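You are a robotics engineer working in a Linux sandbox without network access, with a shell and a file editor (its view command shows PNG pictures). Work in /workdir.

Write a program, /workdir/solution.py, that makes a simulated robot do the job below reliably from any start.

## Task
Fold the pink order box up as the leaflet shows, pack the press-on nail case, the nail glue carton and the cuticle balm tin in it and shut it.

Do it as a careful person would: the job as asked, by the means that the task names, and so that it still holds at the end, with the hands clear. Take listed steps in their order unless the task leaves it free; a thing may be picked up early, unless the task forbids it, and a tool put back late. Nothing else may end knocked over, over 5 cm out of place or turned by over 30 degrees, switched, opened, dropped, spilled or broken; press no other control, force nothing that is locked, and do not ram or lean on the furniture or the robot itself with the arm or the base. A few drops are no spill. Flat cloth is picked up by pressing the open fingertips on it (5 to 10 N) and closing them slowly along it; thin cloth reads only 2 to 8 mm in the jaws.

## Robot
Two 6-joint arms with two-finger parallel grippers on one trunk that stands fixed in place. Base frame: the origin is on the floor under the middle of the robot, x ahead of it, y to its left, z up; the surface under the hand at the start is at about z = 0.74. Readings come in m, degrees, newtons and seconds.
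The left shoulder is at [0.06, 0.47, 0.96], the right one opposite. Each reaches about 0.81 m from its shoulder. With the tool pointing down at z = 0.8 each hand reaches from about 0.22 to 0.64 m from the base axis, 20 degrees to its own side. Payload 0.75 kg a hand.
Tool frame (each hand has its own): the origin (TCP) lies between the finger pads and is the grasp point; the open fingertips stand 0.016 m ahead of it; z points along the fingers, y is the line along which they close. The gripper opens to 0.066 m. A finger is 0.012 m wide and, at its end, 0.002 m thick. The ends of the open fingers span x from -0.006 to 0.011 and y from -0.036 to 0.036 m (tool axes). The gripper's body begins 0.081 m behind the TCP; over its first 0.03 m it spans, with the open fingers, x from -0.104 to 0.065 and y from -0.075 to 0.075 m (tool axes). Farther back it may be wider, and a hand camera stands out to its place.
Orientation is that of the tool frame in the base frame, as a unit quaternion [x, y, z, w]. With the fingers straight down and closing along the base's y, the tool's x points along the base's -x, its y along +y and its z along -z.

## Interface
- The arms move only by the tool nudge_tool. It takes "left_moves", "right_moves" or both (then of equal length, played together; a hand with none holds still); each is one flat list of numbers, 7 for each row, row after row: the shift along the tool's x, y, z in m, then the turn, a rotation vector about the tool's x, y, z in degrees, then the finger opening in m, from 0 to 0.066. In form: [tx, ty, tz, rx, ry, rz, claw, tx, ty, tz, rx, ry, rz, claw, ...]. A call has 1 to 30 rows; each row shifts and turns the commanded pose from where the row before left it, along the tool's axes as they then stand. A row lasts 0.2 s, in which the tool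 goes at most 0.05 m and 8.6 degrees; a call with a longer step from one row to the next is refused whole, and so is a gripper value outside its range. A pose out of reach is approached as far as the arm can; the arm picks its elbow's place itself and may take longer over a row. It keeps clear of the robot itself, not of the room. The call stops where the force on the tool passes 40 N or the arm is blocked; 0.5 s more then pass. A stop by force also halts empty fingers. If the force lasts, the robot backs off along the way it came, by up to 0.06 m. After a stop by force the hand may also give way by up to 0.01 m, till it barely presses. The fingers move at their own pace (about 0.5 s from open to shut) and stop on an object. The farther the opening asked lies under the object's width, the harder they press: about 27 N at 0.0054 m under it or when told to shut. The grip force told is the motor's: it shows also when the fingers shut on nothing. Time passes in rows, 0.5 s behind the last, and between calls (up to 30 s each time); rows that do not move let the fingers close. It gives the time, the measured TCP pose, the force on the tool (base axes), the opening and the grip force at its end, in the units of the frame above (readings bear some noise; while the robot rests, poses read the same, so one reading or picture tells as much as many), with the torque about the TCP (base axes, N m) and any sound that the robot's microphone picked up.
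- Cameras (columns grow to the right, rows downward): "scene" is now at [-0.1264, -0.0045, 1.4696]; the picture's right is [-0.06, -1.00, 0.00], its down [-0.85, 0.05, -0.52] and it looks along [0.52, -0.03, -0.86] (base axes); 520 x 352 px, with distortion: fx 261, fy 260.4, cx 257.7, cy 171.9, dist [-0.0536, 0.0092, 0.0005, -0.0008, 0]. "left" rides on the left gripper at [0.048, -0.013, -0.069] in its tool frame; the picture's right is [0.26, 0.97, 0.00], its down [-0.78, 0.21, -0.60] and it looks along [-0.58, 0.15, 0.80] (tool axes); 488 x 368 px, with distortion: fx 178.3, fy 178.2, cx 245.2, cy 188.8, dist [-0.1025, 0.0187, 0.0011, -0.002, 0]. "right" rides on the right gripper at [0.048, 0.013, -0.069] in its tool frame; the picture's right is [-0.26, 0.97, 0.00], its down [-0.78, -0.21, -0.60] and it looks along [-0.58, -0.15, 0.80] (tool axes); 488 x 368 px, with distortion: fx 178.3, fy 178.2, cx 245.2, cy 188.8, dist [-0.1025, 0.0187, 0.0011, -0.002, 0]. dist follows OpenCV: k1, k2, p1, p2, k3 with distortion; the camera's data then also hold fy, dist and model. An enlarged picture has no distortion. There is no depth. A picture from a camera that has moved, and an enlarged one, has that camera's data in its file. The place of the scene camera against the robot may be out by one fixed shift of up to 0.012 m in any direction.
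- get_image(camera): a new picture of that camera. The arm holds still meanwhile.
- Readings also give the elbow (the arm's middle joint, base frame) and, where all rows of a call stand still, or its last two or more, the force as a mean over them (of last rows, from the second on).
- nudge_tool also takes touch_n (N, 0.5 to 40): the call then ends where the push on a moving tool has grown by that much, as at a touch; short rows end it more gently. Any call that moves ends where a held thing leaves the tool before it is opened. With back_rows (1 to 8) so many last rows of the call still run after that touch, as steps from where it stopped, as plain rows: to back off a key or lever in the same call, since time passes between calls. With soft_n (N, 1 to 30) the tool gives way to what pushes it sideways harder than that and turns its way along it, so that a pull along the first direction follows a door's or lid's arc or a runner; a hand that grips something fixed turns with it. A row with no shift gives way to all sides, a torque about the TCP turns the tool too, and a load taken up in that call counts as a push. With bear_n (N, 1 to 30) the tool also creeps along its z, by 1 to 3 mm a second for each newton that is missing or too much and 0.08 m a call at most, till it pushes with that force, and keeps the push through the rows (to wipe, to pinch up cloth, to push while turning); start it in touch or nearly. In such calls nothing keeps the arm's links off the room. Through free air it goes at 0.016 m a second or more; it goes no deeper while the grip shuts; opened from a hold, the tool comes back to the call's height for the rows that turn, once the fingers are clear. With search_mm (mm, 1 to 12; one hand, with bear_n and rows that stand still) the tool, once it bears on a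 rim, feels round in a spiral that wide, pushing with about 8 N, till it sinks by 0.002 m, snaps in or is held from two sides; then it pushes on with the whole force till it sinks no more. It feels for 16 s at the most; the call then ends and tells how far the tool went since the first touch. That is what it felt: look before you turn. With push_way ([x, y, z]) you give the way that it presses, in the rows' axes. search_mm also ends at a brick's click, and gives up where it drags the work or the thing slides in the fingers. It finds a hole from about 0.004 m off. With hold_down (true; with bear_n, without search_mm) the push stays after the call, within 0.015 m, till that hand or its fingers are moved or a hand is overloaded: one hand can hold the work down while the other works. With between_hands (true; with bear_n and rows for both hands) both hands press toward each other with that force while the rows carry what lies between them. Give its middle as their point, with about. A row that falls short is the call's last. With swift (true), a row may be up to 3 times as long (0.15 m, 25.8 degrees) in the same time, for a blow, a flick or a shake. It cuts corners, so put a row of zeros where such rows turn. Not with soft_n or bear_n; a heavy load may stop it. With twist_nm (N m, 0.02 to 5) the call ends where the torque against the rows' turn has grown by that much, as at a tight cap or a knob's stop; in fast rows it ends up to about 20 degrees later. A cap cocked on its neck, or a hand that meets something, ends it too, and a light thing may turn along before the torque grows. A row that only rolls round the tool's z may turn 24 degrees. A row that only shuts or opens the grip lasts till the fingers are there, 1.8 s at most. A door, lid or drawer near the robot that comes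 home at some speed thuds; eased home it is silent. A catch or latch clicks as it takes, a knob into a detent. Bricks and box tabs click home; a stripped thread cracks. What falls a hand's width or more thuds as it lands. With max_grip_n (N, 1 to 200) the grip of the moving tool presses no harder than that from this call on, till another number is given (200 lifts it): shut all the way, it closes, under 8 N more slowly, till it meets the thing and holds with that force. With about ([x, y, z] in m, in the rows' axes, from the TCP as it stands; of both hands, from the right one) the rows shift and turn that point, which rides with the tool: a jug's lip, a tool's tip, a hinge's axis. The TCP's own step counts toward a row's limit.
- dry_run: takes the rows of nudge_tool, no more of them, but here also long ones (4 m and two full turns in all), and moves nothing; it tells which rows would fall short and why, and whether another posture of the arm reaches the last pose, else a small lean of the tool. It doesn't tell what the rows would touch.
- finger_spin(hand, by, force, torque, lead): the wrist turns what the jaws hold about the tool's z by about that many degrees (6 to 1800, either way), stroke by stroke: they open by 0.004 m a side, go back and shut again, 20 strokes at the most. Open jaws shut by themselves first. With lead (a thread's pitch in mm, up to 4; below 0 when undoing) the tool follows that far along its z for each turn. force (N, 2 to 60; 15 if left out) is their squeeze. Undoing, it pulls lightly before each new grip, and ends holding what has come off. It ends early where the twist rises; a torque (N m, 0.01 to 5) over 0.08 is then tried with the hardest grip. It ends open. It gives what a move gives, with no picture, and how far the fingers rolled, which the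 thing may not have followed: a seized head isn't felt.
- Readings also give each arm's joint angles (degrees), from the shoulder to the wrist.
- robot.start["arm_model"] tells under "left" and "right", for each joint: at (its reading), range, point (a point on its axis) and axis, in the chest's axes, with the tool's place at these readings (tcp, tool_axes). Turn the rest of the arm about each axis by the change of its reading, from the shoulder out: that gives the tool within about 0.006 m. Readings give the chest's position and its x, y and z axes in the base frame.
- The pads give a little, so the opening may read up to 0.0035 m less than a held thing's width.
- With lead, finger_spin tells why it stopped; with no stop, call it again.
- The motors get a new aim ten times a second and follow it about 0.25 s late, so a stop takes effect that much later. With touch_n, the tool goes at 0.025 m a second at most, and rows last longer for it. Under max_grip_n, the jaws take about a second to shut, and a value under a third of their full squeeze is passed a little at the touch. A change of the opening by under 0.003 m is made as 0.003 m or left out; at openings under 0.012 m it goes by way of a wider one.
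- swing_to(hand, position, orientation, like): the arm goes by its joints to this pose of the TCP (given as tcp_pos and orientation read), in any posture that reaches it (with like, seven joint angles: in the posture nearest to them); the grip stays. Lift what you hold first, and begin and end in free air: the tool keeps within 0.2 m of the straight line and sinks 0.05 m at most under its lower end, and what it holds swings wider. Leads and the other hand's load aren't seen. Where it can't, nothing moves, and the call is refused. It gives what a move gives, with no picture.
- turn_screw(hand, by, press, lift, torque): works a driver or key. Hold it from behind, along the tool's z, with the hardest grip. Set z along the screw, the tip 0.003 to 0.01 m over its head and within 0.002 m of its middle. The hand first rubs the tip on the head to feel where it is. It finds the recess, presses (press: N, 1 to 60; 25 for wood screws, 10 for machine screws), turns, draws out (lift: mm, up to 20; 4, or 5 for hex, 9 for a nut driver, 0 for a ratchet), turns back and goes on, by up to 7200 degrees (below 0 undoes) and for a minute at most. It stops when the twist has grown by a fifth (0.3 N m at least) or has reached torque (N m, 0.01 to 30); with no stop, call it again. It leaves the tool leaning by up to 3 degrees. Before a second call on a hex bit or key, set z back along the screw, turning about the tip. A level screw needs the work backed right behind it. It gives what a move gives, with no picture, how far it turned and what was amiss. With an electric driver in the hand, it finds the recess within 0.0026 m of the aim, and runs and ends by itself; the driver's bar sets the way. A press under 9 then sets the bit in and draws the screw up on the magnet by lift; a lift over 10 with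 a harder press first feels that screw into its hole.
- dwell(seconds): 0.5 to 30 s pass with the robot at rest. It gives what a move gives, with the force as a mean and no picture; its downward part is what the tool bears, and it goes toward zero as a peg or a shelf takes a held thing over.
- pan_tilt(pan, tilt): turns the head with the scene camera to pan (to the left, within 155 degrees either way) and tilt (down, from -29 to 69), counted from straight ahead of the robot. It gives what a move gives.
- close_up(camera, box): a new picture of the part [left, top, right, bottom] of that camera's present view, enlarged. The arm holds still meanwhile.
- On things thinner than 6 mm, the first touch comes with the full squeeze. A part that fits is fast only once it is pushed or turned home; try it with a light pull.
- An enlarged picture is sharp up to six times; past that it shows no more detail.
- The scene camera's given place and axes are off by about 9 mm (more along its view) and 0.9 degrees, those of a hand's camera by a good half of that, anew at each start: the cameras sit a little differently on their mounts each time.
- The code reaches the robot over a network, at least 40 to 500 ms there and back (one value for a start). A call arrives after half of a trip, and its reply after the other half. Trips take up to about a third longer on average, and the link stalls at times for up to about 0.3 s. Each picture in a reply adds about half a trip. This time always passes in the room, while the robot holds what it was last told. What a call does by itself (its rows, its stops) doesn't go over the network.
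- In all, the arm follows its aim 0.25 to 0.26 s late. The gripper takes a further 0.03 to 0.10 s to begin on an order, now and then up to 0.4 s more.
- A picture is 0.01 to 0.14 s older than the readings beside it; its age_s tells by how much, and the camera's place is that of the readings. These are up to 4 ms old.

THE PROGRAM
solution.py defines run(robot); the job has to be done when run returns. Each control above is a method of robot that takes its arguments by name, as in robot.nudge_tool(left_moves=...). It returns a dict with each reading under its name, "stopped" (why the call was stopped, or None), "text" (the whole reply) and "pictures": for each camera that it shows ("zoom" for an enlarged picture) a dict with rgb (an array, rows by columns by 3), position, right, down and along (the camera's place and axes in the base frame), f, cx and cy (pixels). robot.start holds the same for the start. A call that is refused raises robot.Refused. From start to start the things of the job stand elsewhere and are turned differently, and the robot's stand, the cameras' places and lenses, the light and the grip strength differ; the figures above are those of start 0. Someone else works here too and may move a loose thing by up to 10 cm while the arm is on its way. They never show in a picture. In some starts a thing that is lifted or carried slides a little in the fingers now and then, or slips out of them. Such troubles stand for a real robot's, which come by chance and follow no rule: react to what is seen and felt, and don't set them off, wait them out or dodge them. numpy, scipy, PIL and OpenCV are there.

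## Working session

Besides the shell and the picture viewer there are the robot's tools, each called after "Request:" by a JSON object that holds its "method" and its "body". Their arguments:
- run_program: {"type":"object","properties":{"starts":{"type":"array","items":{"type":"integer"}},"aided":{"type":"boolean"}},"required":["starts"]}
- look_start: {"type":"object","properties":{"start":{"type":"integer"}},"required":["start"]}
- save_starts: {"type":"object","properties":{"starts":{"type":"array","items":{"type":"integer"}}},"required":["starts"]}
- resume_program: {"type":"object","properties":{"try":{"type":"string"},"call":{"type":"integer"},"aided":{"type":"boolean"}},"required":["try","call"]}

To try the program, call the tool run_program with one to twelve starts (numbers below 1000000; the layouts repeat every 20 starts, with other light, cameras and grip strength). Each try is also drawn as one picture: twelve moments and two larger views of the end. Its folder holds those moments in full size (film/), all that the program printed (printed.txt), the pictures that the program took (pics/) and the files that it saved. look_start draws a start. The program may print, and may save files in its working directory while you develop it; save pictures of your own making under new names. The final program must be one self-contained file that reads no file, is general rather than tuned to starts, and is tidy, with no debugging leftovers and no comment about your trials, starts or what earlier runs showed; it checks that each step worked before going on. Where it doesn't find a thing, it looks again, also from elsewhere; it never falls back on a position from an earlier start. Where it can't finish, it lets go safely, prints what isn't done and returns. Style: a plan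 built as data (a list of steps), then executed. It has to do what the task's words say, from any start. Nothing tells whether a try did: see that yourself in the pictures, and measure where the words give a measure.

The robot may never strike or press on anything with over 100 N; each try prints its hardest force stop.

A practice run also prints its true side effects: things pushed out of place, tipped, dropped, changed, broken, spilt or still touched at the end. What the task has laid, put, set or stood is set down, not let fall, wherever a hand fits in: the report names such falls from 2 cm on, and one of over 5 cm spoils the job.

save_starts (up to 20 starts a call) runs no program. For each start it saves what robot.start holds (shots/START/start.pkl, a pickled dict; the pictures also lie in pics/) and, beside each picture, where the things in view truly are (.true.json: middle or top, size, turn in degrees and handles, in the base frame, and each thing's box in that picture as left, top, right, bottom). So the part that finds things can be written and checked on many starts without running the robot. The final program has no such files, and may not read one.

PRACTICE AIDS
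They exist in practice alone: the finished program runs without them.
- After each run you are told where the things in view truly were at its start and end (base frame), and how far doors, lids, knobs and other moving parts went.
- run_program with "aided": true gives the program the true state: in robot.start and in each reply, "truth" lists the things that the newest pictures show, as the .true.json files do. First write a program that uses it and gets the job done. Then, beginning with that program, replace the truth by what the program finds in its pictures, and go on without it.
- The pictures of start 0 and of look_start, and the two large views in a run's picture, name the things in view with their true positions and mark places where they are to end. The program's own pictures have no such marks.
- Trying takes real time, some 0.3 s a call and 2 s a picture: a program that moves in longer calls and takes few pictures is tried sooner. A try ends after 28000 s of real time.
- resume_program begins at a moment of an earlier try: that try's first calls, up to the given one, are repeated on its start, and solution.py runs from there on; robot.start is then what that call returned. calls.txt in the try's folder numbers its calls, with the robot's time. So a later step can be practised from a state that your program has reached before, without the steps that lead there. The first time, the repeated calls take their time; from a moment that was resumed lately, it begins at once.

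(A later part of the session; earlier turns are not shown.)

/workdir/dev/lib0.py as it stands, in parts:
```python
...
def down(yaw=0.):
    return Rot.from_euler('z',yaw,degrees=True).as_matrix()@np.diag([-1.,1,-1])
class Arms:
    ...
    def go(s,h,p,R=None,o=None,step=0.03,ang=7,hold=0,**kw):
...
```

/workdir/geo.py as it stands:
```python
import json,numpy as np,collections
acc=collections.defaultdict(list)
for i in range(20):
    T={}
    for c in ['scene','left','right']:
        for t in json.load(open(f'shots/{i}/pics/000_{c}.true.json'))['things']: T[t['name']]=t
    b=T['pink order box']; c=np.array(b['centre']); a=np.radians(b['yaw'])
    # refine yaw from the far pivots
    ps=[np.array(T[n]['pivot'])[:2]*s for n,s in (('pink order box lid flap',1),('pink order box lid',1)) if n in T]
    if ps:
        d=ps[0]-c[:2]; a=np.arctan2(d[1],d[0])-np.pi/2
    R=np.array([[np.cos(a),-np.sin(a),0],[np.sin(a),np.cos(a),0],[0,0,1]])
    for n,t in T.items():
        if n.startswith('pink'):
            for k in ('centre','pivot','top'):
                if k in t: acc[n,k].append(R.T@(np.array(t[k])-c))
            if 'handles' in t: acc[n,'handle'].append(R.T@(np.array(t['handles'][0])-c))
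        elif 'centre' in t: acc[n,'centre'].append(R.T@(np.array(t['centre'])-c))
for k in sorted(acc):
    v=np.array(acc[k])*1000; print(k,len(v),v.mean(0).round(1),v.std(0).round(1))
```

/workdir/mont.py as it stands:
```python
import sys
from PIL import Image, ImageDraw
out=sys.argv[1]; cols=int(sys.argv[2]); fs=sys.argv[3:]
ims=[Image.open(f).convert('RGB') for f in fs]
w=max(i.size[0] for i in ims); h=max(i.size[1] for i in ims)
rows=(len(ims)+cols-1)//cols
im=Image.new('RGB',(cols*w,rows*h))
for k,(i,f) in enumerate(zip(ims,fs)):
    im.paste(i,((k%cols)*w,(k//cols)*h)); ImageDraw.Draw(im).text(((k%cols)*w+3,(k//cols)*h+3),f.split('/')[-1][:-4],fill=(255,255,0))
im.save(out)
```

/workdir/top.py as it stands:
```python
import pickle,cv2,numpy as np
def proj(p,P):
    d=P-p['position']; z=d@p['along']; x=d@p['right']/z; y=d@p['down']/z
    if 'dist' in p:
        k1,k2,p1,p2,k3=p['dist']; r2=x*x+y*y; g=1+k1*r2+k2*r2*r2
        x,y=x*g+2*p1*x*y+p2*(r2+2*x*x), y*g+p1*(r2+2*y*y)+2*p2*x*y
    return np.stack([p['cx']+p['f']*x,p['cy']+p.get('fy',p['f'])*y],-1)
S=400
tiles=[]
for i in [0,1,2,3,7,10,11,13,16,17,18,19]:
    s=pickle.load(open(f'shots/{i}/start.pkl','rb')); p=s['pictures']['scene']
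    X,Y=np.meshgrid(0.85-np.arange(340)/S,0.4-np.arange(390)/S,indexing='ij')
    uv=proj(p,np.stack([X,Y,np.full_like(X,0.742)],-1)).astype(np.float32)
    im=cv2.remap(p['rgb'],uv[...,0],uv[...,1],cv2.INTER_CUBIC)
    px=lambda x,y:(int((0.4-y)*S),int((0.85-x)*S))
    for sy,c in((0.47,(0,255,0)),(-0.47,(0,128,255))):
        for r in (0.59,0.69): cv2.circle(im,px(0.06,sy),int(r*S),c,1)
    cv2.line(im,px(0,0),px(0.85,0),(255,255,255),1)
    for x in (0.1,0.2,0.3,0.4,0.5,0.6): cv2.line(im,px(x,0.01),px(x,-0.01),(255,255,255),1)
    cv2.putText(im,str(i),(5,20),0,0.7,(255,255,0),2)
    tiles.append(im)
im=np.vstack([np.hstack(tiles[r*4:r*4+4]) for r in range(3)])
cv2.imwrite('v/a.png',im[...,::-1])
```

View /workdir/v/a.png

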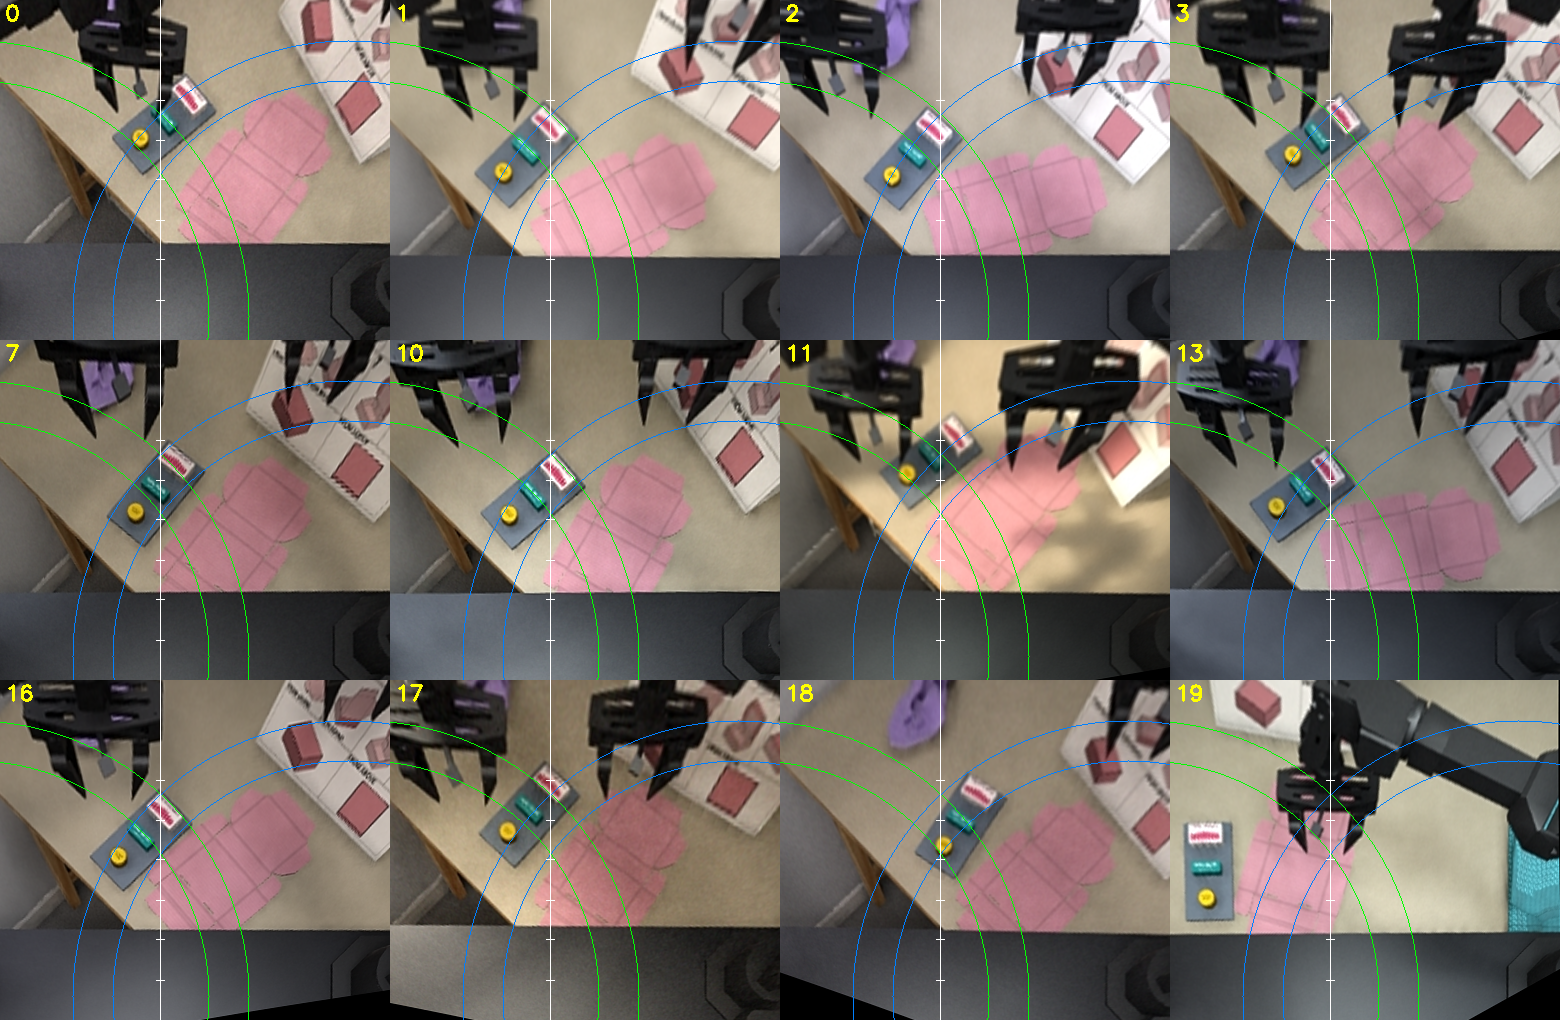

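```bash
cd /workdir
cat dev/lib0.py > solution.py; cat >> solution.py <<'EOF'
def Rz(a): return Rot.from_euler('z',a,degrees=True).as_matrix()
def Ry(a): return Rot.from_euler('y',a,degrees=True).as_matrix()
def Rx(a): return Rot.from_euler('x',a,degrees=True).as_matrix()
def run(robot):
    A=Arms(robot)
    A.go('right',[0.36,-0.3,1.0],down(0))
    robot.pan_tilt(pan=10,tilt=56)
    r=robot.get_image(camera='scene')
    robot.close_up(camera='scene',box=[215,118,302,177])
    robot.close_up(camera='scene',box=[215,160,302,219])
    # left camera over the blank
    A.go('left',[0.33,0.11,0.90],Rz(-17)@Ry(25)@down(0))
    robot.get_image(camera='left')
    robot.close_up(camera='left',box=[60,0,420,270])
    A.go('left',[0.25,0.13,0.88],Rz(-17)@Ry(0)@down(0))
    robot.get_image(camera='left')
    robot.close_up(camera='left',box=[100,0,340,180])
    # fingers
    A.go('left',[0.36,0.3,0.95],down(0))
    for o in (0.066,0.04,0.02,0.0):
        r=A.go('left',A.p['left'],o=o,hold=4)
        print(r['left_opening'],r['left_grasp_force'])
        robot.get_image(camera='left')
        robot.close_up(camera='left',box=[160,110,340,245])
    # gripper seen from the side by the head camera
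    A.go('left',[0.36,0.2,1.12],Rz(-90)@Ry(-80)@down(0),o=0.03)
    r=robot.pan_tilt(pan=22,tilt=35)
    robot.get_image(camera='scene')
    robot.close_up(camera='scene',box=[130,110,300,225])
    A.go('left',[0.36,0.2,1.12],Rz(-90)@Ry(-80)@down(0)@Rz(55))
    robot.close_up(camera='scene',box=[130,110,300,225])
    A.go('left',[0.36,0.2,1.12],Rz(-90)@Ry(-80)@down(0)@Rz(-35))
    robot.close_up(camera='scene',box=[130,110,300,225])
    r=A.go('right',[0.8,-0.3,1.0],down(0)); print(r['text'][:600])
EOF
```

```text
(no output)
```

Request:
{"method": "run_program", "body": {"starts": [19]}}

```text
start 19: the program ran to its end; ended at 36 s after 33 calls; force stops 0; side effects: none; picture: runs/004_start19/film.png
truly, at the start (base frame, m): pink order box middle [0.359, 0.096, 0.741], turned -107.0 degrees; press-on nail case middle [0.453, 0.309, 0.756], turned -89.0 degrees; pink order box inside top [0.361, 0.095, 0.743], turned -107.0 degrees; nail glue carton middle [0.373, 0.308, 0.756], turned -89.0 degrees; cuticle balm tin middle [0.298, 0.307, 0.756], turned -89.0 degrees; pink order box right front ear middle [0.241, 0.021, 0.741], turned to -0.0 degrees (shut 90.0, open 0.0); pink order box right side middle [0.329, -0.005, 0.741], turned to -0.0 degrees (shut 90.0, open 0.0); pink order box front wall middle [0.273, 0.121, 0.741], turned to -0.0 degrees (shut 90.0, open 0.0); pink order box wall top middle [0.247, 0.129, 0.741], turned to -0.0 degrees (shut 90.0, open 0.0); pink order box inner wall middle [0.221, 0.137, 0.741], turned to 0.0 degrees (shut 90.0, open 0.0); pink order box right back ear middle [0.415, -0.03, 0.741], turned to 0.0 degrees (shut 90.0, open 0.0); pink order box back wall middle [0.446, 0.07, 0.741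], turned to -0.0 degrees (shut 90.0, open 0.0); pink order box left front ear middle [0.3, 0.223, 0.741], turned to -0.0 degrees (shut 90.0, open 0.0); pink order box left side middle [0.389, 0.196, 0.741], turned to -0.0 degrees (shut 90.0, open 0.0); order board middle [0.373, 0.308, 0.744], turned -89.0 degrees; pink order box right lid wing middle [0.503, -0.046, 0.741], turned to 0.0 degrees (shut 90.0, open 0.0)
truly, at the end (base frame, m): pink order box middle [0.359, 0.096, 0.741], turned -107.0 degrees; press-on nail case middle [0.453, 0.309, 0.756], turned -89.0 degrees; pink order box inside top [0.361, 0.095, 0.743], turned -107.0 degrees; nail glue carton middle [0.373, 0.308, 0.756], turned -89.0 degrees; cuticle balm tin middle [0.298, 0.307, 0.756], turned -89.0 degrees; pink order box left side middle [0.389, 0.196, 0.741], turned to -0.0 degrees (shut 90.0, open 0.0); pink order box left front ear middle [0.3, 0.223, 0.741], turned to -0.0 degrees (shut 90.0, open 0.0); pink order box right lid wing middle [0.503, -0.046, 0.741], turned to 0.0 degrees (shut 90.0, open 0.0); order board middle [0.373, 0.308, 0.744], turned -89.0 degrees; pink order box front wall middle [0.273, 0.121, 0.741], turned to -0.0 degrees (shut 90.0, open 0.0); pink order box left back ear middle [0.475, 0.171, 0.741], turned to 0.0 degrees (shut 90.0, open 0.0); pink order box wall top middle [0.247, 0.129, 0.741], turned to -0.0 degrees (shut 90.0, open 0.0); pink order box inner wall middle [0.221, 0.137, 0.741], turned to 0.0 degrees (shut 90.0, open 0.0); pink order box back wall middle [0.446, 0.07, 0.741], turned to -0.0 degrees (shut 90.0, open 0.0); pink order box right back ear middle [0.415, -0.03, 0.741], turned to 0.0 degrees (shut 90.0, open 0.0); pink order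 box lid flap middle [0.604, 0.023, 0.741], turned to 0.0 degrees (shut 90.0, open 0.0)
truly, parts that move: pink order box right front ear turns from 90 (shut) to 0 (open) degrees: -0 at the start, -0 to -0 on the way, -0 at the end; pink order box right side turns from 90 (shut) to 0 (open) degrees: -0 at the start, -0 to -0 on the way, -0 at the end; pink order box front wall turns from 90 (shut) to 0 (open) degrees: -0 at the start, -0 to -0 on the way, -0 at the end; pink order box wall top turns from 90 (shut) to 0 (open) degrees: -0 at the start, -0 to -0 on the way, -0 at the end; pink order box inner wall turns from 90 (shut) to 0 (open) degrees: 0 at the start, 0 to 0 on the way, 0 at the end; pink order box right back ear turns from 90 (shut) to 0 (open) degrees: 0 at the start, 0 to 0 on the way, 0 at the end; pink order box back wall turns from 90 (shut) to 0 (open) degrees: -0 at the start, -0 to -0 on the way, -0 at the end; pink order box left front ear turns from 90 (shut) to 0 (open) degrees: -0 at the start, -0 to -0 on the way, -0 at the end
right cmd [ 0.36 -0.3   1.  ] err mm [ 1.   2.4 -4.7] rot [0.5 0.5 0.1] F [7.4, 3.4, 1.0] stop None t 3.0 []
left cmd [0.33 0.11 0.9 ] err mm [ 0.8  4.5 -2.4] rot [ 0.7 -0.2 -0.3] F [-7.4, 7.5, -1.9] stop None t 8.3 []
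left cmd [0.25 0.13 0.88] err mm [ 3.7  1.9 -6. ] rot [ 1.6  0.5 -0. ] F [4.3, -8.8, -1.8] stop None t 10.1 []
left cmd [0.36 0.3  0.95] err mm [-2.   1.9 -9.4] rot [1.  0.9 0.3] F [0.8, -0.7, -4.6] stop None t 12.8 []
left cmd [0.36 0.3  0.95] err mm [-1.8  1.7 -8.9] rot [1.  0.8 0.2] F [0.6, -0.8, -4.5] stop None t 14.4 []
0.0659 0.0
left cmd [0.36 0.3  0.95] err mm [-1.3  1.3 -8.1] rot [0.9 0.7 0.2] F [2.0, -0.8, -2.8] stop None t 16.7 []
0.0399 0.0
left cmd [0.36 0.3  0.95] err mm [-1.2  1.5 -7.6] rot [0.9 0.7 0.2] F [-0.3, -0.5, -3.8] stop None t 18.9 []
0.0199 0.1
left cmd [0.36 0.3  0.95] err mm [-1.   1.5 -6.9] rot [0.9 0.6 0.1] F [0.7, -0.6, -4.4] stop None t 21.2 []
0.0 26.2
left cmd [0.36 0.2  1.12] err mm [-2.8  0.4 -4.9] rot [ 0.8  0.3 -0. ] F [-6.9, 0.6, -1.3] stop None t 25.9 []
left cmd [0.36 0.2  1.12] err mm [-1.7 -0.4 -2.5] rot [ 0.6  0.1 -0.3] F [-3.4, 0.2, -0.7] stop None t 30.2 []
left cmd [0.36 0.2  1.12] err mm [-0.5  0.  -2. ] rot [ 0.4 -0.1  0.1] F [-1.7, -0.7, -1.4] stop None t 33.9 []
right cmd [ 0.8 -0.3  1. ] err mm [-209.7   -2.1   -3. ] rot [ 0.7  0.3 -0.2] F [-9.8, -2.2, -2.5] stop None t 36.4 []
time_s: 36.4
left_tcp_pos: [0.3595, 0.2001, 1.1181]
left_orientation: [0.355, 0.682, -0.567, 0.295]
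left_force: [-2.0, -0.4, -0.3]
left_moment: [-0.06, -0.05, 0.18]
left_opening: 0.03
left_grasp_force: 0.0
left_joint angles: [13.8, -5.7, 0.0, 117.3, 85.0, 73.4, -74.6]
left_elbow: [0.0881, 0.4631, 1.264]
right_tcp_pos: [0.5903, -0.3021, 0.997]
right_orientation: [0.002, 1.0, 0.006, -0.003]
right_force: [-9.8, -2.2, -2.5]
right_moment: [-0.03, -0.13, -0.08]
right_opening: 0.0659
right_grasp_force: 0.0
right_joint angles: [17.3, 52.0, 0.0, 18.8, 0.9, 109.3, 17.8]
right_elbow: [0.3209, -0.3892, 1.
```

```bash
cd /workdir; python3 mont.py v/a.png 3 $(ls runs/004_start19/pics/*.png | tail -n +5 | head -6);  python3 mont.py v/b.png 3 $(ls runs/004_start19/pics/*zoom.png | tail -n 7 | sed 2d)
```

```text
(no output)
```

View /workdir/v/a.png

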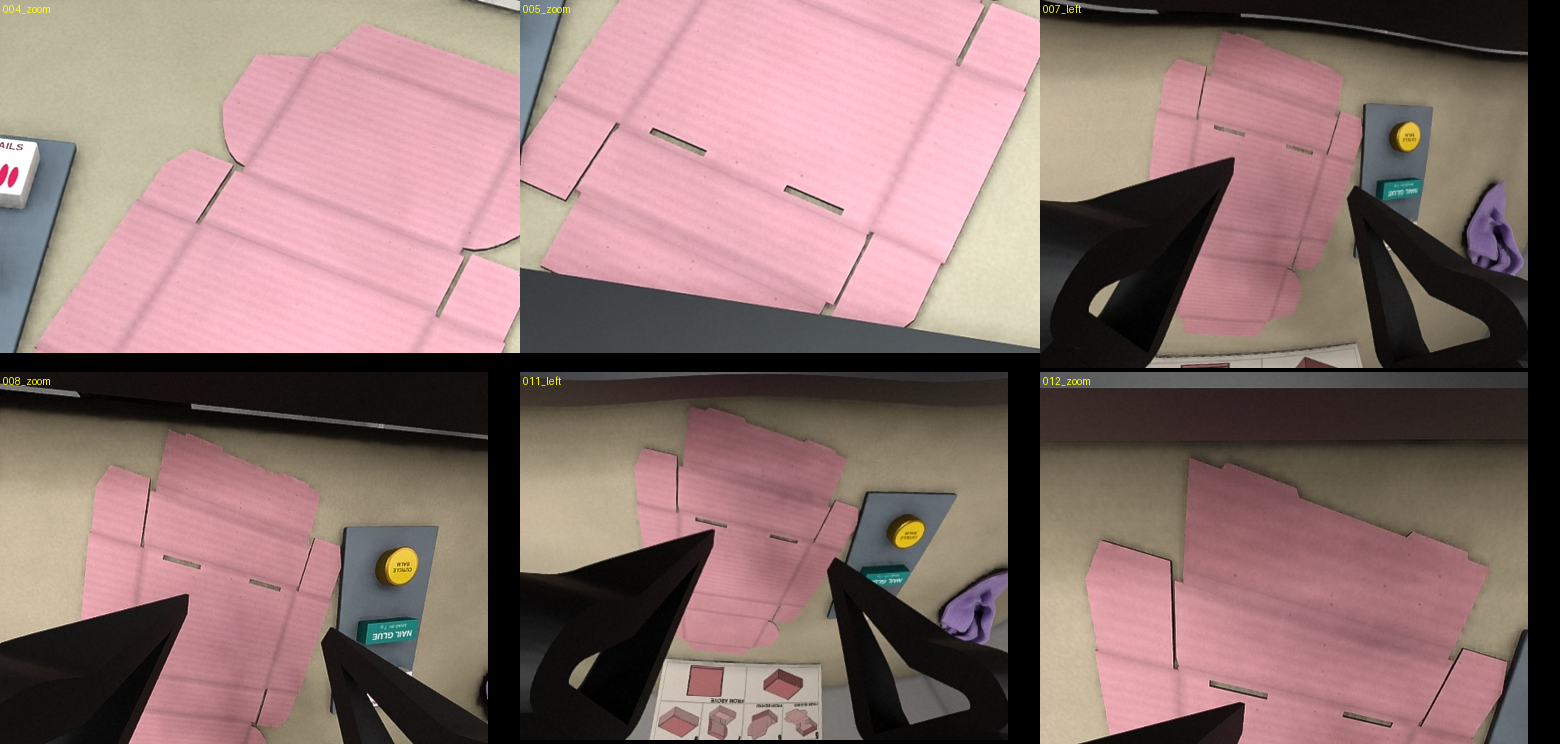

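View /workdir/v/b.png

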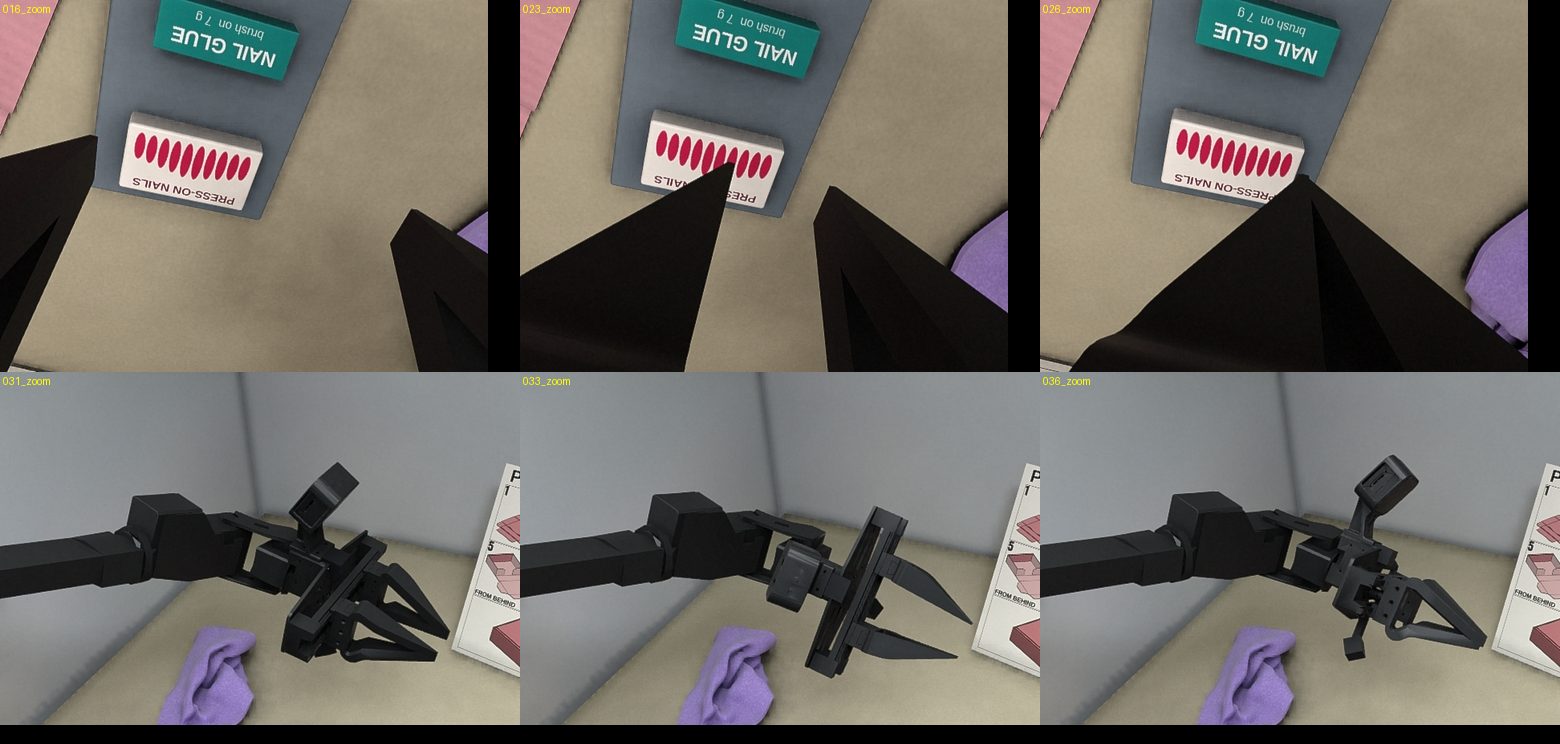

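```bash
cd /workdir; cat > util.py <<'EOF'
import json,cv2,numpy as np
from PIL import Image
def load(f):
    p={k:(np.array(v) if isinstance(v,list) else v) for k,v in json.load(open(f[:-4]+'.json')).items()}
    p['rgb']=np.array(Image.open(f).convert('RGB')); return p
def proj(p,P):
    d=P-p['position']; z=d@p['along']; x=d@p['right']/z; y=d@p['down']/z
    if 'dist' in p:
        k1,k2,p1,p2,k3=p['dist']; r2=x*x+y*y; g=1+k1*r2+k2*r2*r2
        x,y=x*g+2*p1*x*y+p2*(r2+2*x*x), y*g+p1*(r2+2*y*y)+2*p2*x*y
    return np.stack([p['cx']+p['f']*x,p['cy']+p.get('fy',p['f'])*y],-1)
EOF
cat > rect.py <<'EOF'
from util import *
S=3
c=np.array([0.359,0.096,0.743]); a=np.radians(-106.6)
R=np.array([[np.cos(a),-np.sin(a),0],[np.sin(a),np.cos(a),0],[0,0,1]])
X,Y=np.meshgrid(np.arange(-150,150,1/S),np.arange(290,-190,-1/S))
P=np.stack([X,Y,0*X],-1)/1000@R.T+c
outs=[]
for f in ['runs/003_start19/pics/038_zoom.png','runs/004_start19/pics/012_zoom.png']:
    p=load(f); uv=proj(p,P).astype(np.float32)
    im=cv2.remap(p['rgb'],uv[...,0],uv[...,1],cv2.INTER_CUBIC)
    outs.append(im)
im=np.hstack(outs)
cv2.imwrite('v/a.png',im[...,::-1])
EOF
python3 rect.py
```

```text
(no output)
```

View /workdir/v/a.png

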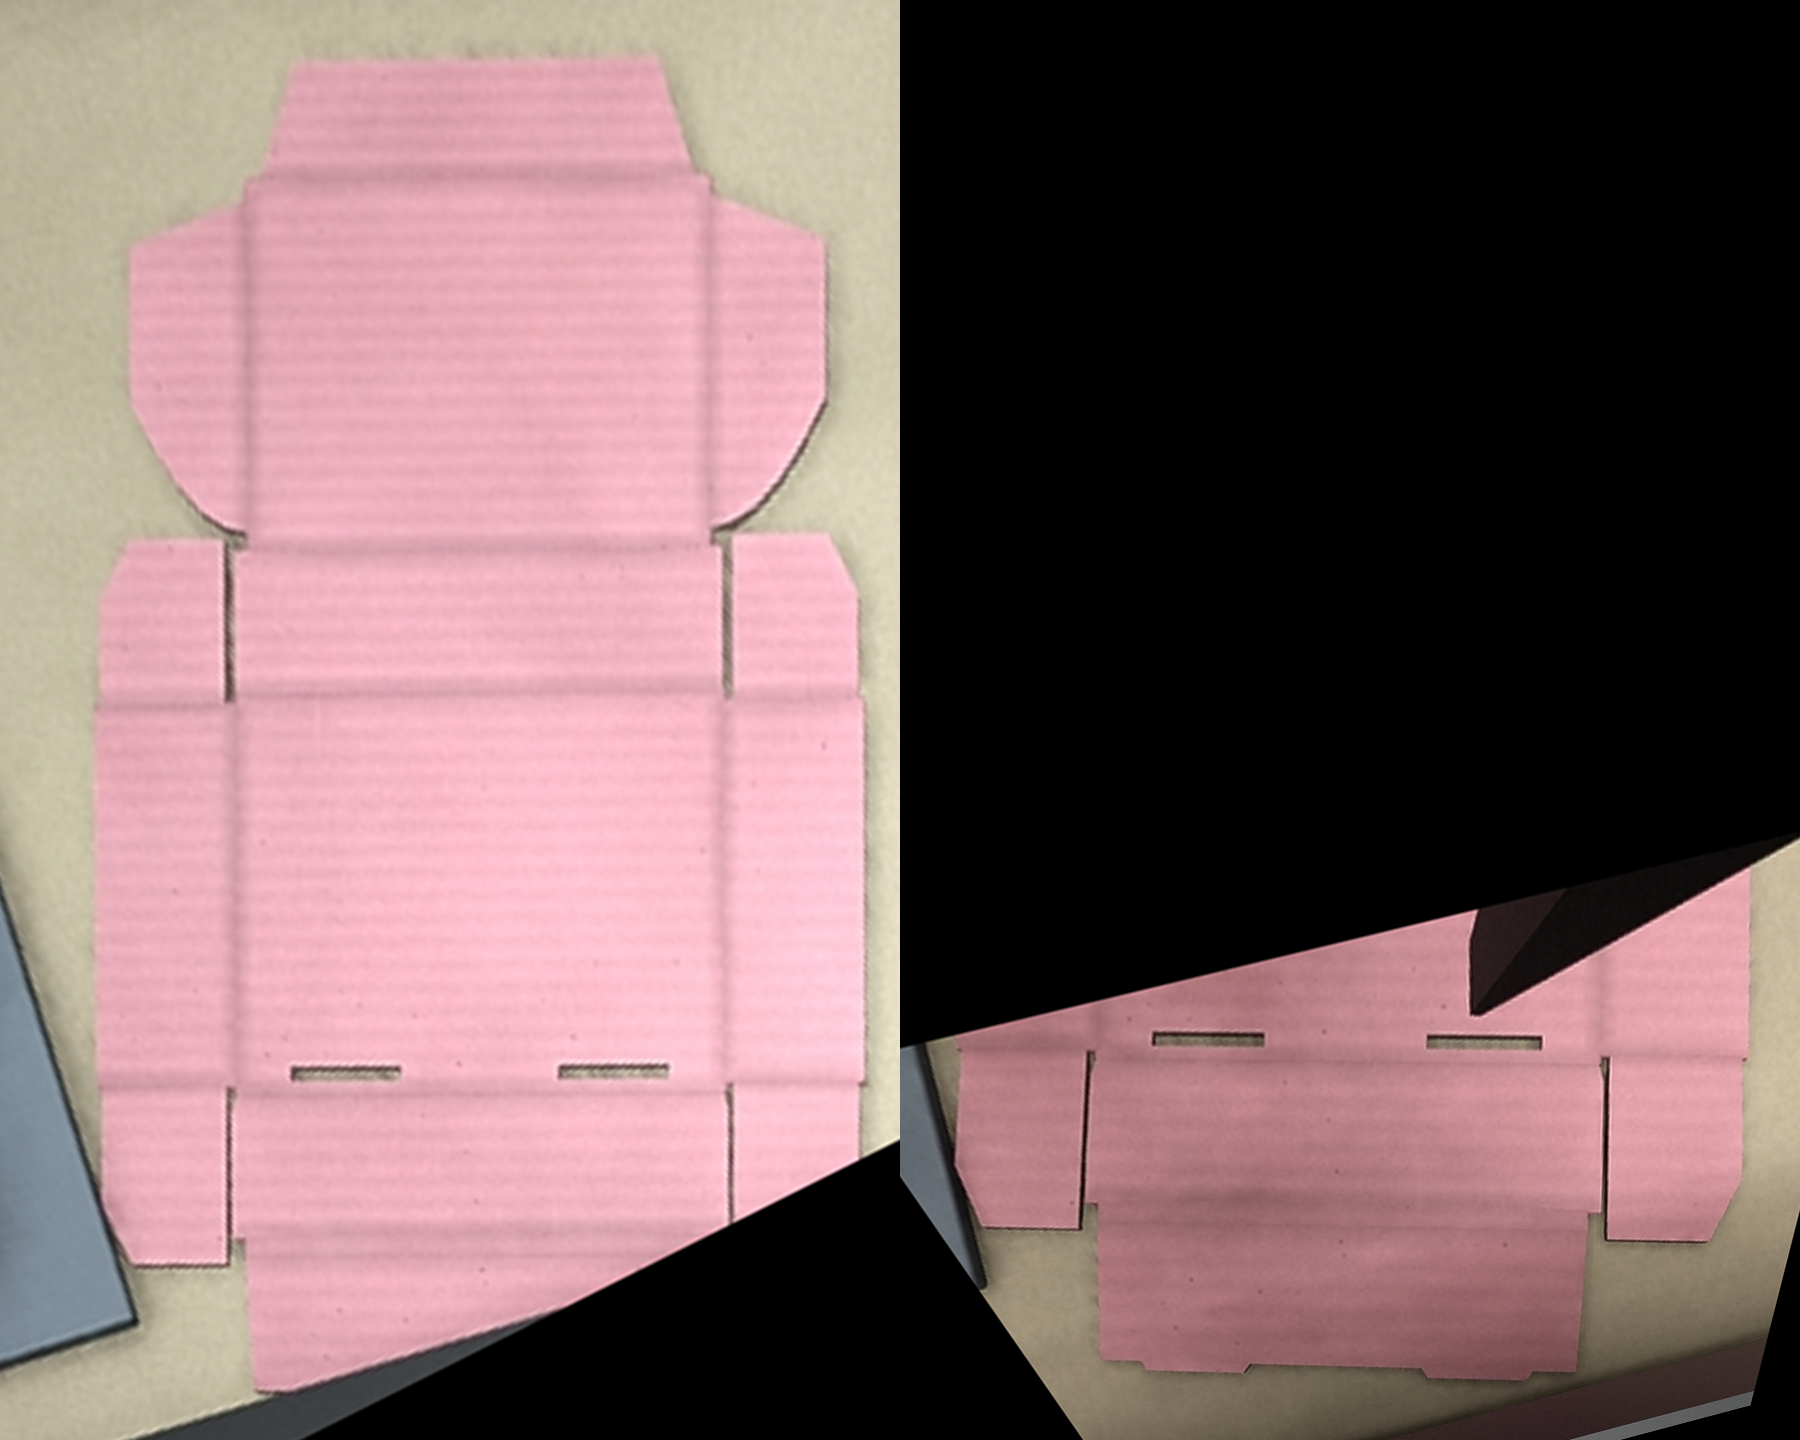

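```bash
cd /workdir
cat > dev/lib1.py <<'EOF'
import numpy as np, json
from scipy.spatial.transform import Rotation as Rot
np.set_printoptions(precision=4,suppress=True,linewidth=160)
def Rz(a): return Rot.from_euler('z',a,degrees=True).as_matrix()
def Ry(a): return Rot.from_euler('y',a,degrees=True).as_matrix()
def Rx(a): return Rot.from_euler('x',a,degrees=True).as_matrix()
def down(yaw=0.): return Rz(yaw)@np.diag([-1.,1,-1])
def ori(az,tilt,spin=0):
    "fingers point toward azimuth az, tilt from vertical; spin 0: jaws level, housing on top"
    return Rz(az)@Ry(-tilt)@down(0)@Rz(spin)
class Arms:
    def __init__(s,robot,state=None):
        s.r=robot; s.last=robot.start
        s.p={h:np.array(robot.start[h+'_tcp_pos']) for h in ('left','right')}
        s.R={h:Rot.from_quat(robot.start[h+'_orientation']).as_matrix() for h in ('left','right')}
        s.o={h:0.066 for h in ('left','right')}
        s.n=0
        if state:
            for h in s.p: s.p[h]=np.array(state[h][0]); s.R[h]=Rot.from_rotvec(state[h][1]).as_matrix(); s.o[h]=state[h][2]
    def state(s):
        print('STATE',s.last['time_s'],json.dumps({h:[s.p[h].round(5).tolist(),Rot.from_matrix(s.R[h]).as_rotvec().round(5).tolist(),s.o[h]] for h in s.p}))
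    def frame(s,c,yaw): s.c=np.array([c[0],c[1],0.74]); s.B=Rz(yaw)
    def meas(s,h):
        return np.array(s.last[h+'_tcp_pos']),Rot.from_quat(s.last[h+'_orientation']).as_matrix()
    def go(s,h,p,R=None,o=None,step=0.03,ang=7,hold=0,**kw):
        p=np.array(p,float); R=s.R[h] if R is None else R; o=s.o[h] if o is None else o
        rv=Rot.from_matrix(s.R[h].T@R).as_rotvec()
        n=max(1,int(np.ceil(max(np.linalg.norm(p-s.p[h])/step,np.degrees(np.linalg.norm(rv))/ang))))
        rows=[];Rc=s.R[h]
        for i in range(n):
            rows.append(list(Rc.T@(p-s.p[h])/n)+list(np.degrees(rv)/n)+[o]); Rc=Rc@Rot.from_rotvec(rv/n).as_matrix()
        rows+=[[0]*6+[o]]*hold
        for i in range(0,len(rows),30):
            s.last=s.r.nudge_tool(**{h+'_moves':[float(x) for r in rows[i:i+30] for x in r]},**kw)
        s.p[h],s.R[h],s.o[h]=p,R,o
        return s.last
    def tip(s,h,P,R=None,side=0,o=None,**kw):
        "put a fingertip (side -1,0,1) at P (mm, box frame)"
        o=s.o[h] if o is None else o
        R=s.R[h] if R is None else s.B@R
        t=np.array([0,side*(o/2+0.001),0.016])
        r=s.go(h,s.c+s.B@np.array(P)/1000-R@t,R,o,**kw)
        pm,Rm=s.meas(h)
        extra=[l for l in r['text'].split('\n') if not l.startswith(('left_','right_','chest','head','time_s')) and 'joints allow' not in l]
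        print(h[0],'cmd',np.round(P,1),'is',(s.B.T@(pm+Rm@t-s.c)*1000).round(1),'rot',np.degrees(s.B.T@Rot.from_matrix(Rm@R.T).as_rotvec()).round(1),'F',(s.B.T@r[h+'_force']).round(1),'t',r['time_s'],r['stopped'] or '',extra or '')
        return r
    def see(s,cam='scene',box=None):
        r=s.r.close_up(camera=cam,box=box) if box else s.r.get_image(camera=cam)
        out=[]
        for t in r.get('truth',[]):
            if t['name']=='pink order box': out.append(f"box {t['centre']} {t['yaw']} tilt {t['tilt']}")
            elif 'now' in t and abs(t['now'])>0.5: out.append(f"{t['name'][15:]} {t['now']}")
        print('   SEE t',r['time_s'],'; '.join(out))
        return r
EOF
cat dev/lib1.py > solution.py; cat >> solution.py <<'EOF'
def run(robot):
    A=Arms(robot); A.frame([0.359,0.096],-106.6)
    robot.pan_tilt(pan=10,tilt=56)
    Z=[190,120,330,215]
    A.tip('right',[190,0,120],ori(180,40,90),side=0)
    A.tip('left',[-45,0,100],ori(0,35))
    A.tip('left',[-45,0,10])
    A.tip('left',[-45,0,-12],step=0.005)
    print(A.R['right'])
    sd=-1 if A.R['right'][2,1]>0 else 1
    A.tip('right',[150,0,20],side=sd)
    A.tip('right',[150,0,5],side=sd,step=0.005)
    A.tip('right',[150,0,-4],side=sd,step=0.005)
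    A.see('right'); A.see('scene',Z)
    A.state()
    for x in (135,128,122,116,110):
        A.tip('right',[x,0,-4],side=sd,step=0.004)
        A.see('scene',Z)
    A.see('right')
    for x,z in ((110,5),(108,15),(100,25),(85,30)):
        A.tip('right',[x,0,z],side=sd,step=0.004)
        A.see('scene',Z)
    A.see('right')
    A.state()
EOF
```

```text
(no output)
```

Request:
{"method": "run_program", "body": {"starts": [19], "aided": true}}

```text
start 19: the program crashed; ended at 15 s after 9 calls; force stops 1, the hardest at 40 N; side effects: order box is still touched; picture: runs/005_start19/film.png
truly, at the start (base frame, m): pink order box middle [0.359, 0.096, 0.741], turned -107.0 degrees; press-on nail case middle [0.453, 0.309, 0.756], turned -89.0 degrees; pink order box inside top [0.361, 0.095, 0.743], turned -107.0 degrees; nail glue carton middle [0.373, 0.308, 0.756], turned -89.0 degrees; cuticle balm tin middle [0.298, 0.307, 0.756], turned -89.0 degrees; pink order box right front ear middle [0.241, 0.021, 0.741], turned to -0.0 degrees (shut 90.0, open 0.0); pink order box right side middle [0.329, -0.005, 0.741], turned to -0.0 degrees (shut 90.0, open 0.0); pink order box front wall middle [0.273, 0.121, 0.741], turned to -0.0 degrees (shut 90.0, open 0.0); pink order box wall top middle [0.247, 0.129, 0.741], turned to -0.0 degrees (shut 90.0, open 0.0); pink order box inner wall middle [0.221, 0.137, 0.741], turned to 0.0 degrees (shut 90.0, open 0.0); pink order box right back ear middle [0.415, -0.03, 0.741], turned to 0.0 degrees (shut 90.0, open 0.0); pink order box back wall middle [0.446, 0.07, 0.741], turned to -0.0 degrees (shut 90.0, open 0.0); pink order box left front ear middle [0.3, 0.223, 0.741], turned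 to -0.0 degrees (shut 90.0, open 0.0); pink order box left side middle [0.389, 0.196, 0.741], turned to -0.0 degrees (shut 90.0, open 0.0); order board middle [0.373, 0.308, 0.744], turned -89.0 degrees; pink order box right lid wing middle [0.503, -0.046, 0.741], turned to 0.0 degrees (shut 90.0, open 0.0)
truly, at the end (base frame, m): pink order box middle [0.363, 0.091, 0.741], turned -106.0 degrees; press-on nail case middle [0.453, 0.309, 0.756], turned -89.0 degrees; pink order box inside top [0.365, 0.09, 0.743], turned -106.0 degrees; nail glue carton middle [0.373, 0.308, 0.756], turned -89.0 degrees; cuticle balm tin middle [0.298, 0.307, 0.756], turned -89.0 degrees; pink order box right side middle [0.334, -0.01, 0.742], turned to 0.0 degrees (shut 90.0, open 0.0); pink order box left side middle [0.392, 0.192, 0.742], turned to 0.0 degrees (shut 90.0, open 0.0); pink order box right back ear middle [0.421, -0.035, 0.742], turned to 0.0 degrees (shut 90.0, open 0.0); pink order box right front ear middle [0.245, 0.015, 0.742], turned to 0.0 degrees (shut 90.0, open 0.0); pink order box left front ear middle [0.303, 0.217, 0.742], turned to 0.0 degrees (shut 90.0, open 0.0); pink order box left back ear middle [0.478, 0.167, 0.742], turned to 0.0 degrees (shut 90.0, open 0.0); pink order box front wall middle [0.276, 0.116, 0.742], turned to 0.0 degrees (shut 90.0, open 0.0); pink order box back wall middle [0.45, 0.066, 0.742], turned to 0.0 degrees (shut 90.0, open 0.0); pink order box wall top middle [0.251, 0.123, 0.742], turned to -0.0 degrees (shut 90.0, open 0.0); pink order box inner wall middle [0.225, 0.13, 0.742], turned to -0.0 degrees (shut 90.0, open 0.0); order board middle [0.373, 0.308, 0.744], turned -89.0 degrees
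truly, parts that move: pink order box right front ear turns from 90 (shut) to 0 (open) degrees: -0 at the start, -0 to -0 on the way, 0 at the end; pink order box right side turns from 90 (shut) to 0 (open) degrees: -0 at the start, -0 to -0 on the way, 0 at the end; pink order box front wall turns from 90 (shut) to 0 (open) degrees: -0 at the start, -0 to -0 on the way, 0 at the end; pink order box wall top turns from 90 (shut) to 0 (open) degrees: -0 at the start, -0 to -0 on the way, -0 at the end; pink order box inner wall turns from 90 (shut) to 0 (open) degrees: 0 at the start, 0 to 0 on the way, -0 at the end; pink order box right back ear turns from 90 (shut) to 0 (open) degrees: 0 at the start, 0 to 0 on the way, 0 at the end; pink order box back wall turns from 90 (shut) to 0 (open) degrees: -0 at the start, -0 to -0 on the way, 0 at the end; pink order box left front ear turns from 90 (shut) to 0 (open) degrees: -0 at the start, -0 to -0 on the way, 0 at the end
r cmd [190   0 120] is [188.3  -3.1 116.5] rot [-0.  -0.1  1. ] F [-7.   3.3 -2.9] t 3.5  
l cmd [-45   0 100] is [-51.3  -0.5  98.7] rot [-0.4  0.6  0.5] F [-1.3 -6.5  1.7] t 7.4  
l cmd [-45   0  10] is [-49.6   3.   14.3] rot [ 0.4  0.5 -0.3] F [1.2 1.3 2.3] t 8.7  
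l cmd [-45   0 -12] is [-46.7   8.3  12.9] rot [ 1.3 -1.   0.3] F [-1.8 -3.   4.5] t 10.5 stopped in row 5 (left hand): the force on the tool passed its limit at 40 N (the readings are from after the stop); the commanded pose is now the measured one ['stops so far: 1, the hardest at 40 N', 'stopped in row 5 (left hand): the force on the tool passed its limit at 40 N (the readings are from after the stop); the commanded pose is now the measured one']
[[-0.9583  0.2188  0.1836]
 [ 0.2857  0.7341  0.616 ]
 [-0.      0.6428 -0.766 ]]
r cmd [150   0  20] is [150.2  -1.9  16.8] rot [-0.5  0.2 -0. ] F [ 5.6 -1.2  3.7] t 11.9  ['stops so far: 1, the hardest at 40 N']
r cmd [150   0   5] is [149.2  -1.7   4.2] rot [-0.2  0.3 -0.3] F [ 2.3 -0.8  3.8] t 13.4  ['stops so far: 1, the hardest at 40 N']
r cmd [150   0  -4] is [148.7  -1.6  -0.9] rot [-0.4  0.6 -0.7] F [12.5 -2.7 14.2] t 14.4  ['stops so far: 1, the hardest at 40 N']
Traceback (most recent call last):
  File "solution.py", line 68, in run
    A.see('right'); A.see('scene',Z)
    ~~~~~^^^^^^^^^
  File "solution.py", line 53, in see
    print('   SEE t',r['time_s'],'; '.join(out))
                     ~^^^^^^^^^^
KeyError: 'time_s'
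```

```bash
cd /workdir
sed -i "s/print('   SEE t',r\['time_s'\],/print('   SEE',/" dev/lib1.py
cat > dev/kin0.py <<'EOF'
SIGN={'left':-1,'right':1}
SH={'left':np.array([0.06,0.47,0.96]),'right':np.array([0.06,-0.47,0.96])}
def fk(h,q):
    s=SIGN[h]
    R1=Rz(s*q[0]); e=SH[h]+R1@Ry(q[1])@[0.06,0,0.3]; R3=R1@Ry(q[1]+q[2]); w=e+R3@[0,0,0.3]
    R=R3@Rz(s*q[3])@Ry(q[4])@Rz(s*q[5]); return w+R@[0,0,0.1997],R
def ik(h,p,R):
    s=SIGN[h]; w=p-R[:,2]*0.1997-SH[h]; a=np.degrees(np.arctan2(w[1],w[0])); r=np.hypot(w[0],w[1]); d=np.hypot(r,w[2])
    L1=np.hypot(0.06,0.3); c=(d*d-L1*L1-0.09)/(2*L1*0.3)
    if abs(c)>1: return None
    b=np.arccos(c); u=np.arctan2(r,w[2])-np.arctan2(0.3*np.sin(b),L1+0.3*np.cos(b))
    q2=np.degrees(u)-11.31; q3=np.degrees(b)+11.31
    M=(Rz(a)@Ry(q2+q3)).T@R
    q4,q5,q6=Rot.from_matrix(M).as_euler('ZYZ',degrees=True)
    return np.array([s*a,q2,q3,s*q4,q5,s*q6])
def okq(q,m=3):
    return q is not None and q[1]<70-m and q[2]>20 and abs(q[3])<110 and 15<q[4]<126-m and abs(q[5])<175-m
EOF
cat dev/lib1.py dev/kin0.py > solution.py; cat >> solution.py <<'EOF'
import pickle
def run(robot):
    A=Arms(robot); log=[]
    T={t['name']:t for t in robot.start['truth']}; b=T['pink order box']
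    A.frame(b['centre'],b['yaw'])
    rng=np.random.default_rng(1)
    park={'left':[0.33,0.42,1.0],'right':[0.33,-0.45,1.0]}
    for h in park: A.go(h,park[h],down(0))
    robot.pan_tilt(pan=np.degrees(np.arctan2(b['centre'][1],b['centre'][0]+0.1)),tilt=56)
    robot.get_image(camera='scene'); robot.close_up(camera='scene',box=[180,105,340,213])
    body=np.array([[x,y,z] for x,y,z in [(0,.036,.016),(0,-.036,.016),(0,.075,-.08),(0,-.075,-.08),(.065,0,-.06),(-.104,0,-.09),(0,0,-.2)]])
    for h in ('left','right'):
        poses=[]
        while len(poses)<22:
            p=A.c+A.B@[rng.uniform(-.1,.1),rng.uniform(-.1,.15),rng.uniform(.07,.16)]
            R=ori(rng.uniform(-180,180),rng.uniform(0,55)); R=R@Rz(rng.uniform(-180,180))
            q=ik(h,p,R)
            if not okq(q,8) or abs(q[5])>130: continue
            W=p+body@R.T
            if W[:,2].min()<0.79 or W[:,0].min()<0.25 or W[:,0].max()>0.6: continue
            cam=p+R@[0.048,0,-0.069]; al=R@[-0.3,0,0.95]
            d=A.c+A.B@[0,0.03,0]-cam
            if d@al/np.linalg.norm(d)<0.85: continue
            poses.append((q,p,R))
        poses.sort(key=lambda t:t[0][5])
        for q,p,R in poses:
            q0=ik(h,A.p[h],A.R[h])
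            for t in np.linspace(0,1,4)[1:]:
                pp,RR=fk(h,q0+(q-q0)*t)
                if t<1: pp[2]=max(pp[2],0.86)
                r=A.go(h,pp,RR)
            r2=robot.get_image(camera=h)
            log.append((h,p,R,{k:v for k,v in r.items() if k!='pictures'},r2['pictures'][h]))
            pm,Rm=A.meas(h)
            if np.linalg.norm(pm-p)>0.015 or r['stopped']: print(h,'off',pm-p,r['stopped']); A.p[h],A.R[h]=pm,Rm
        q0=ik(h,A.p[h],A.R[h]); q=ik(h,np.array(park[h]),down(0))
        for t in np.linspace(0,1,4)[1:]:
            pp,RR=fk(h,q0+(q-q0)*t); pp[2]=max(pp[2],0.9); A.go(h,pp,RR)
    pickle.dump((b,log),open('log.pkl','wb'))
EOF
```

```text
(no output)
```

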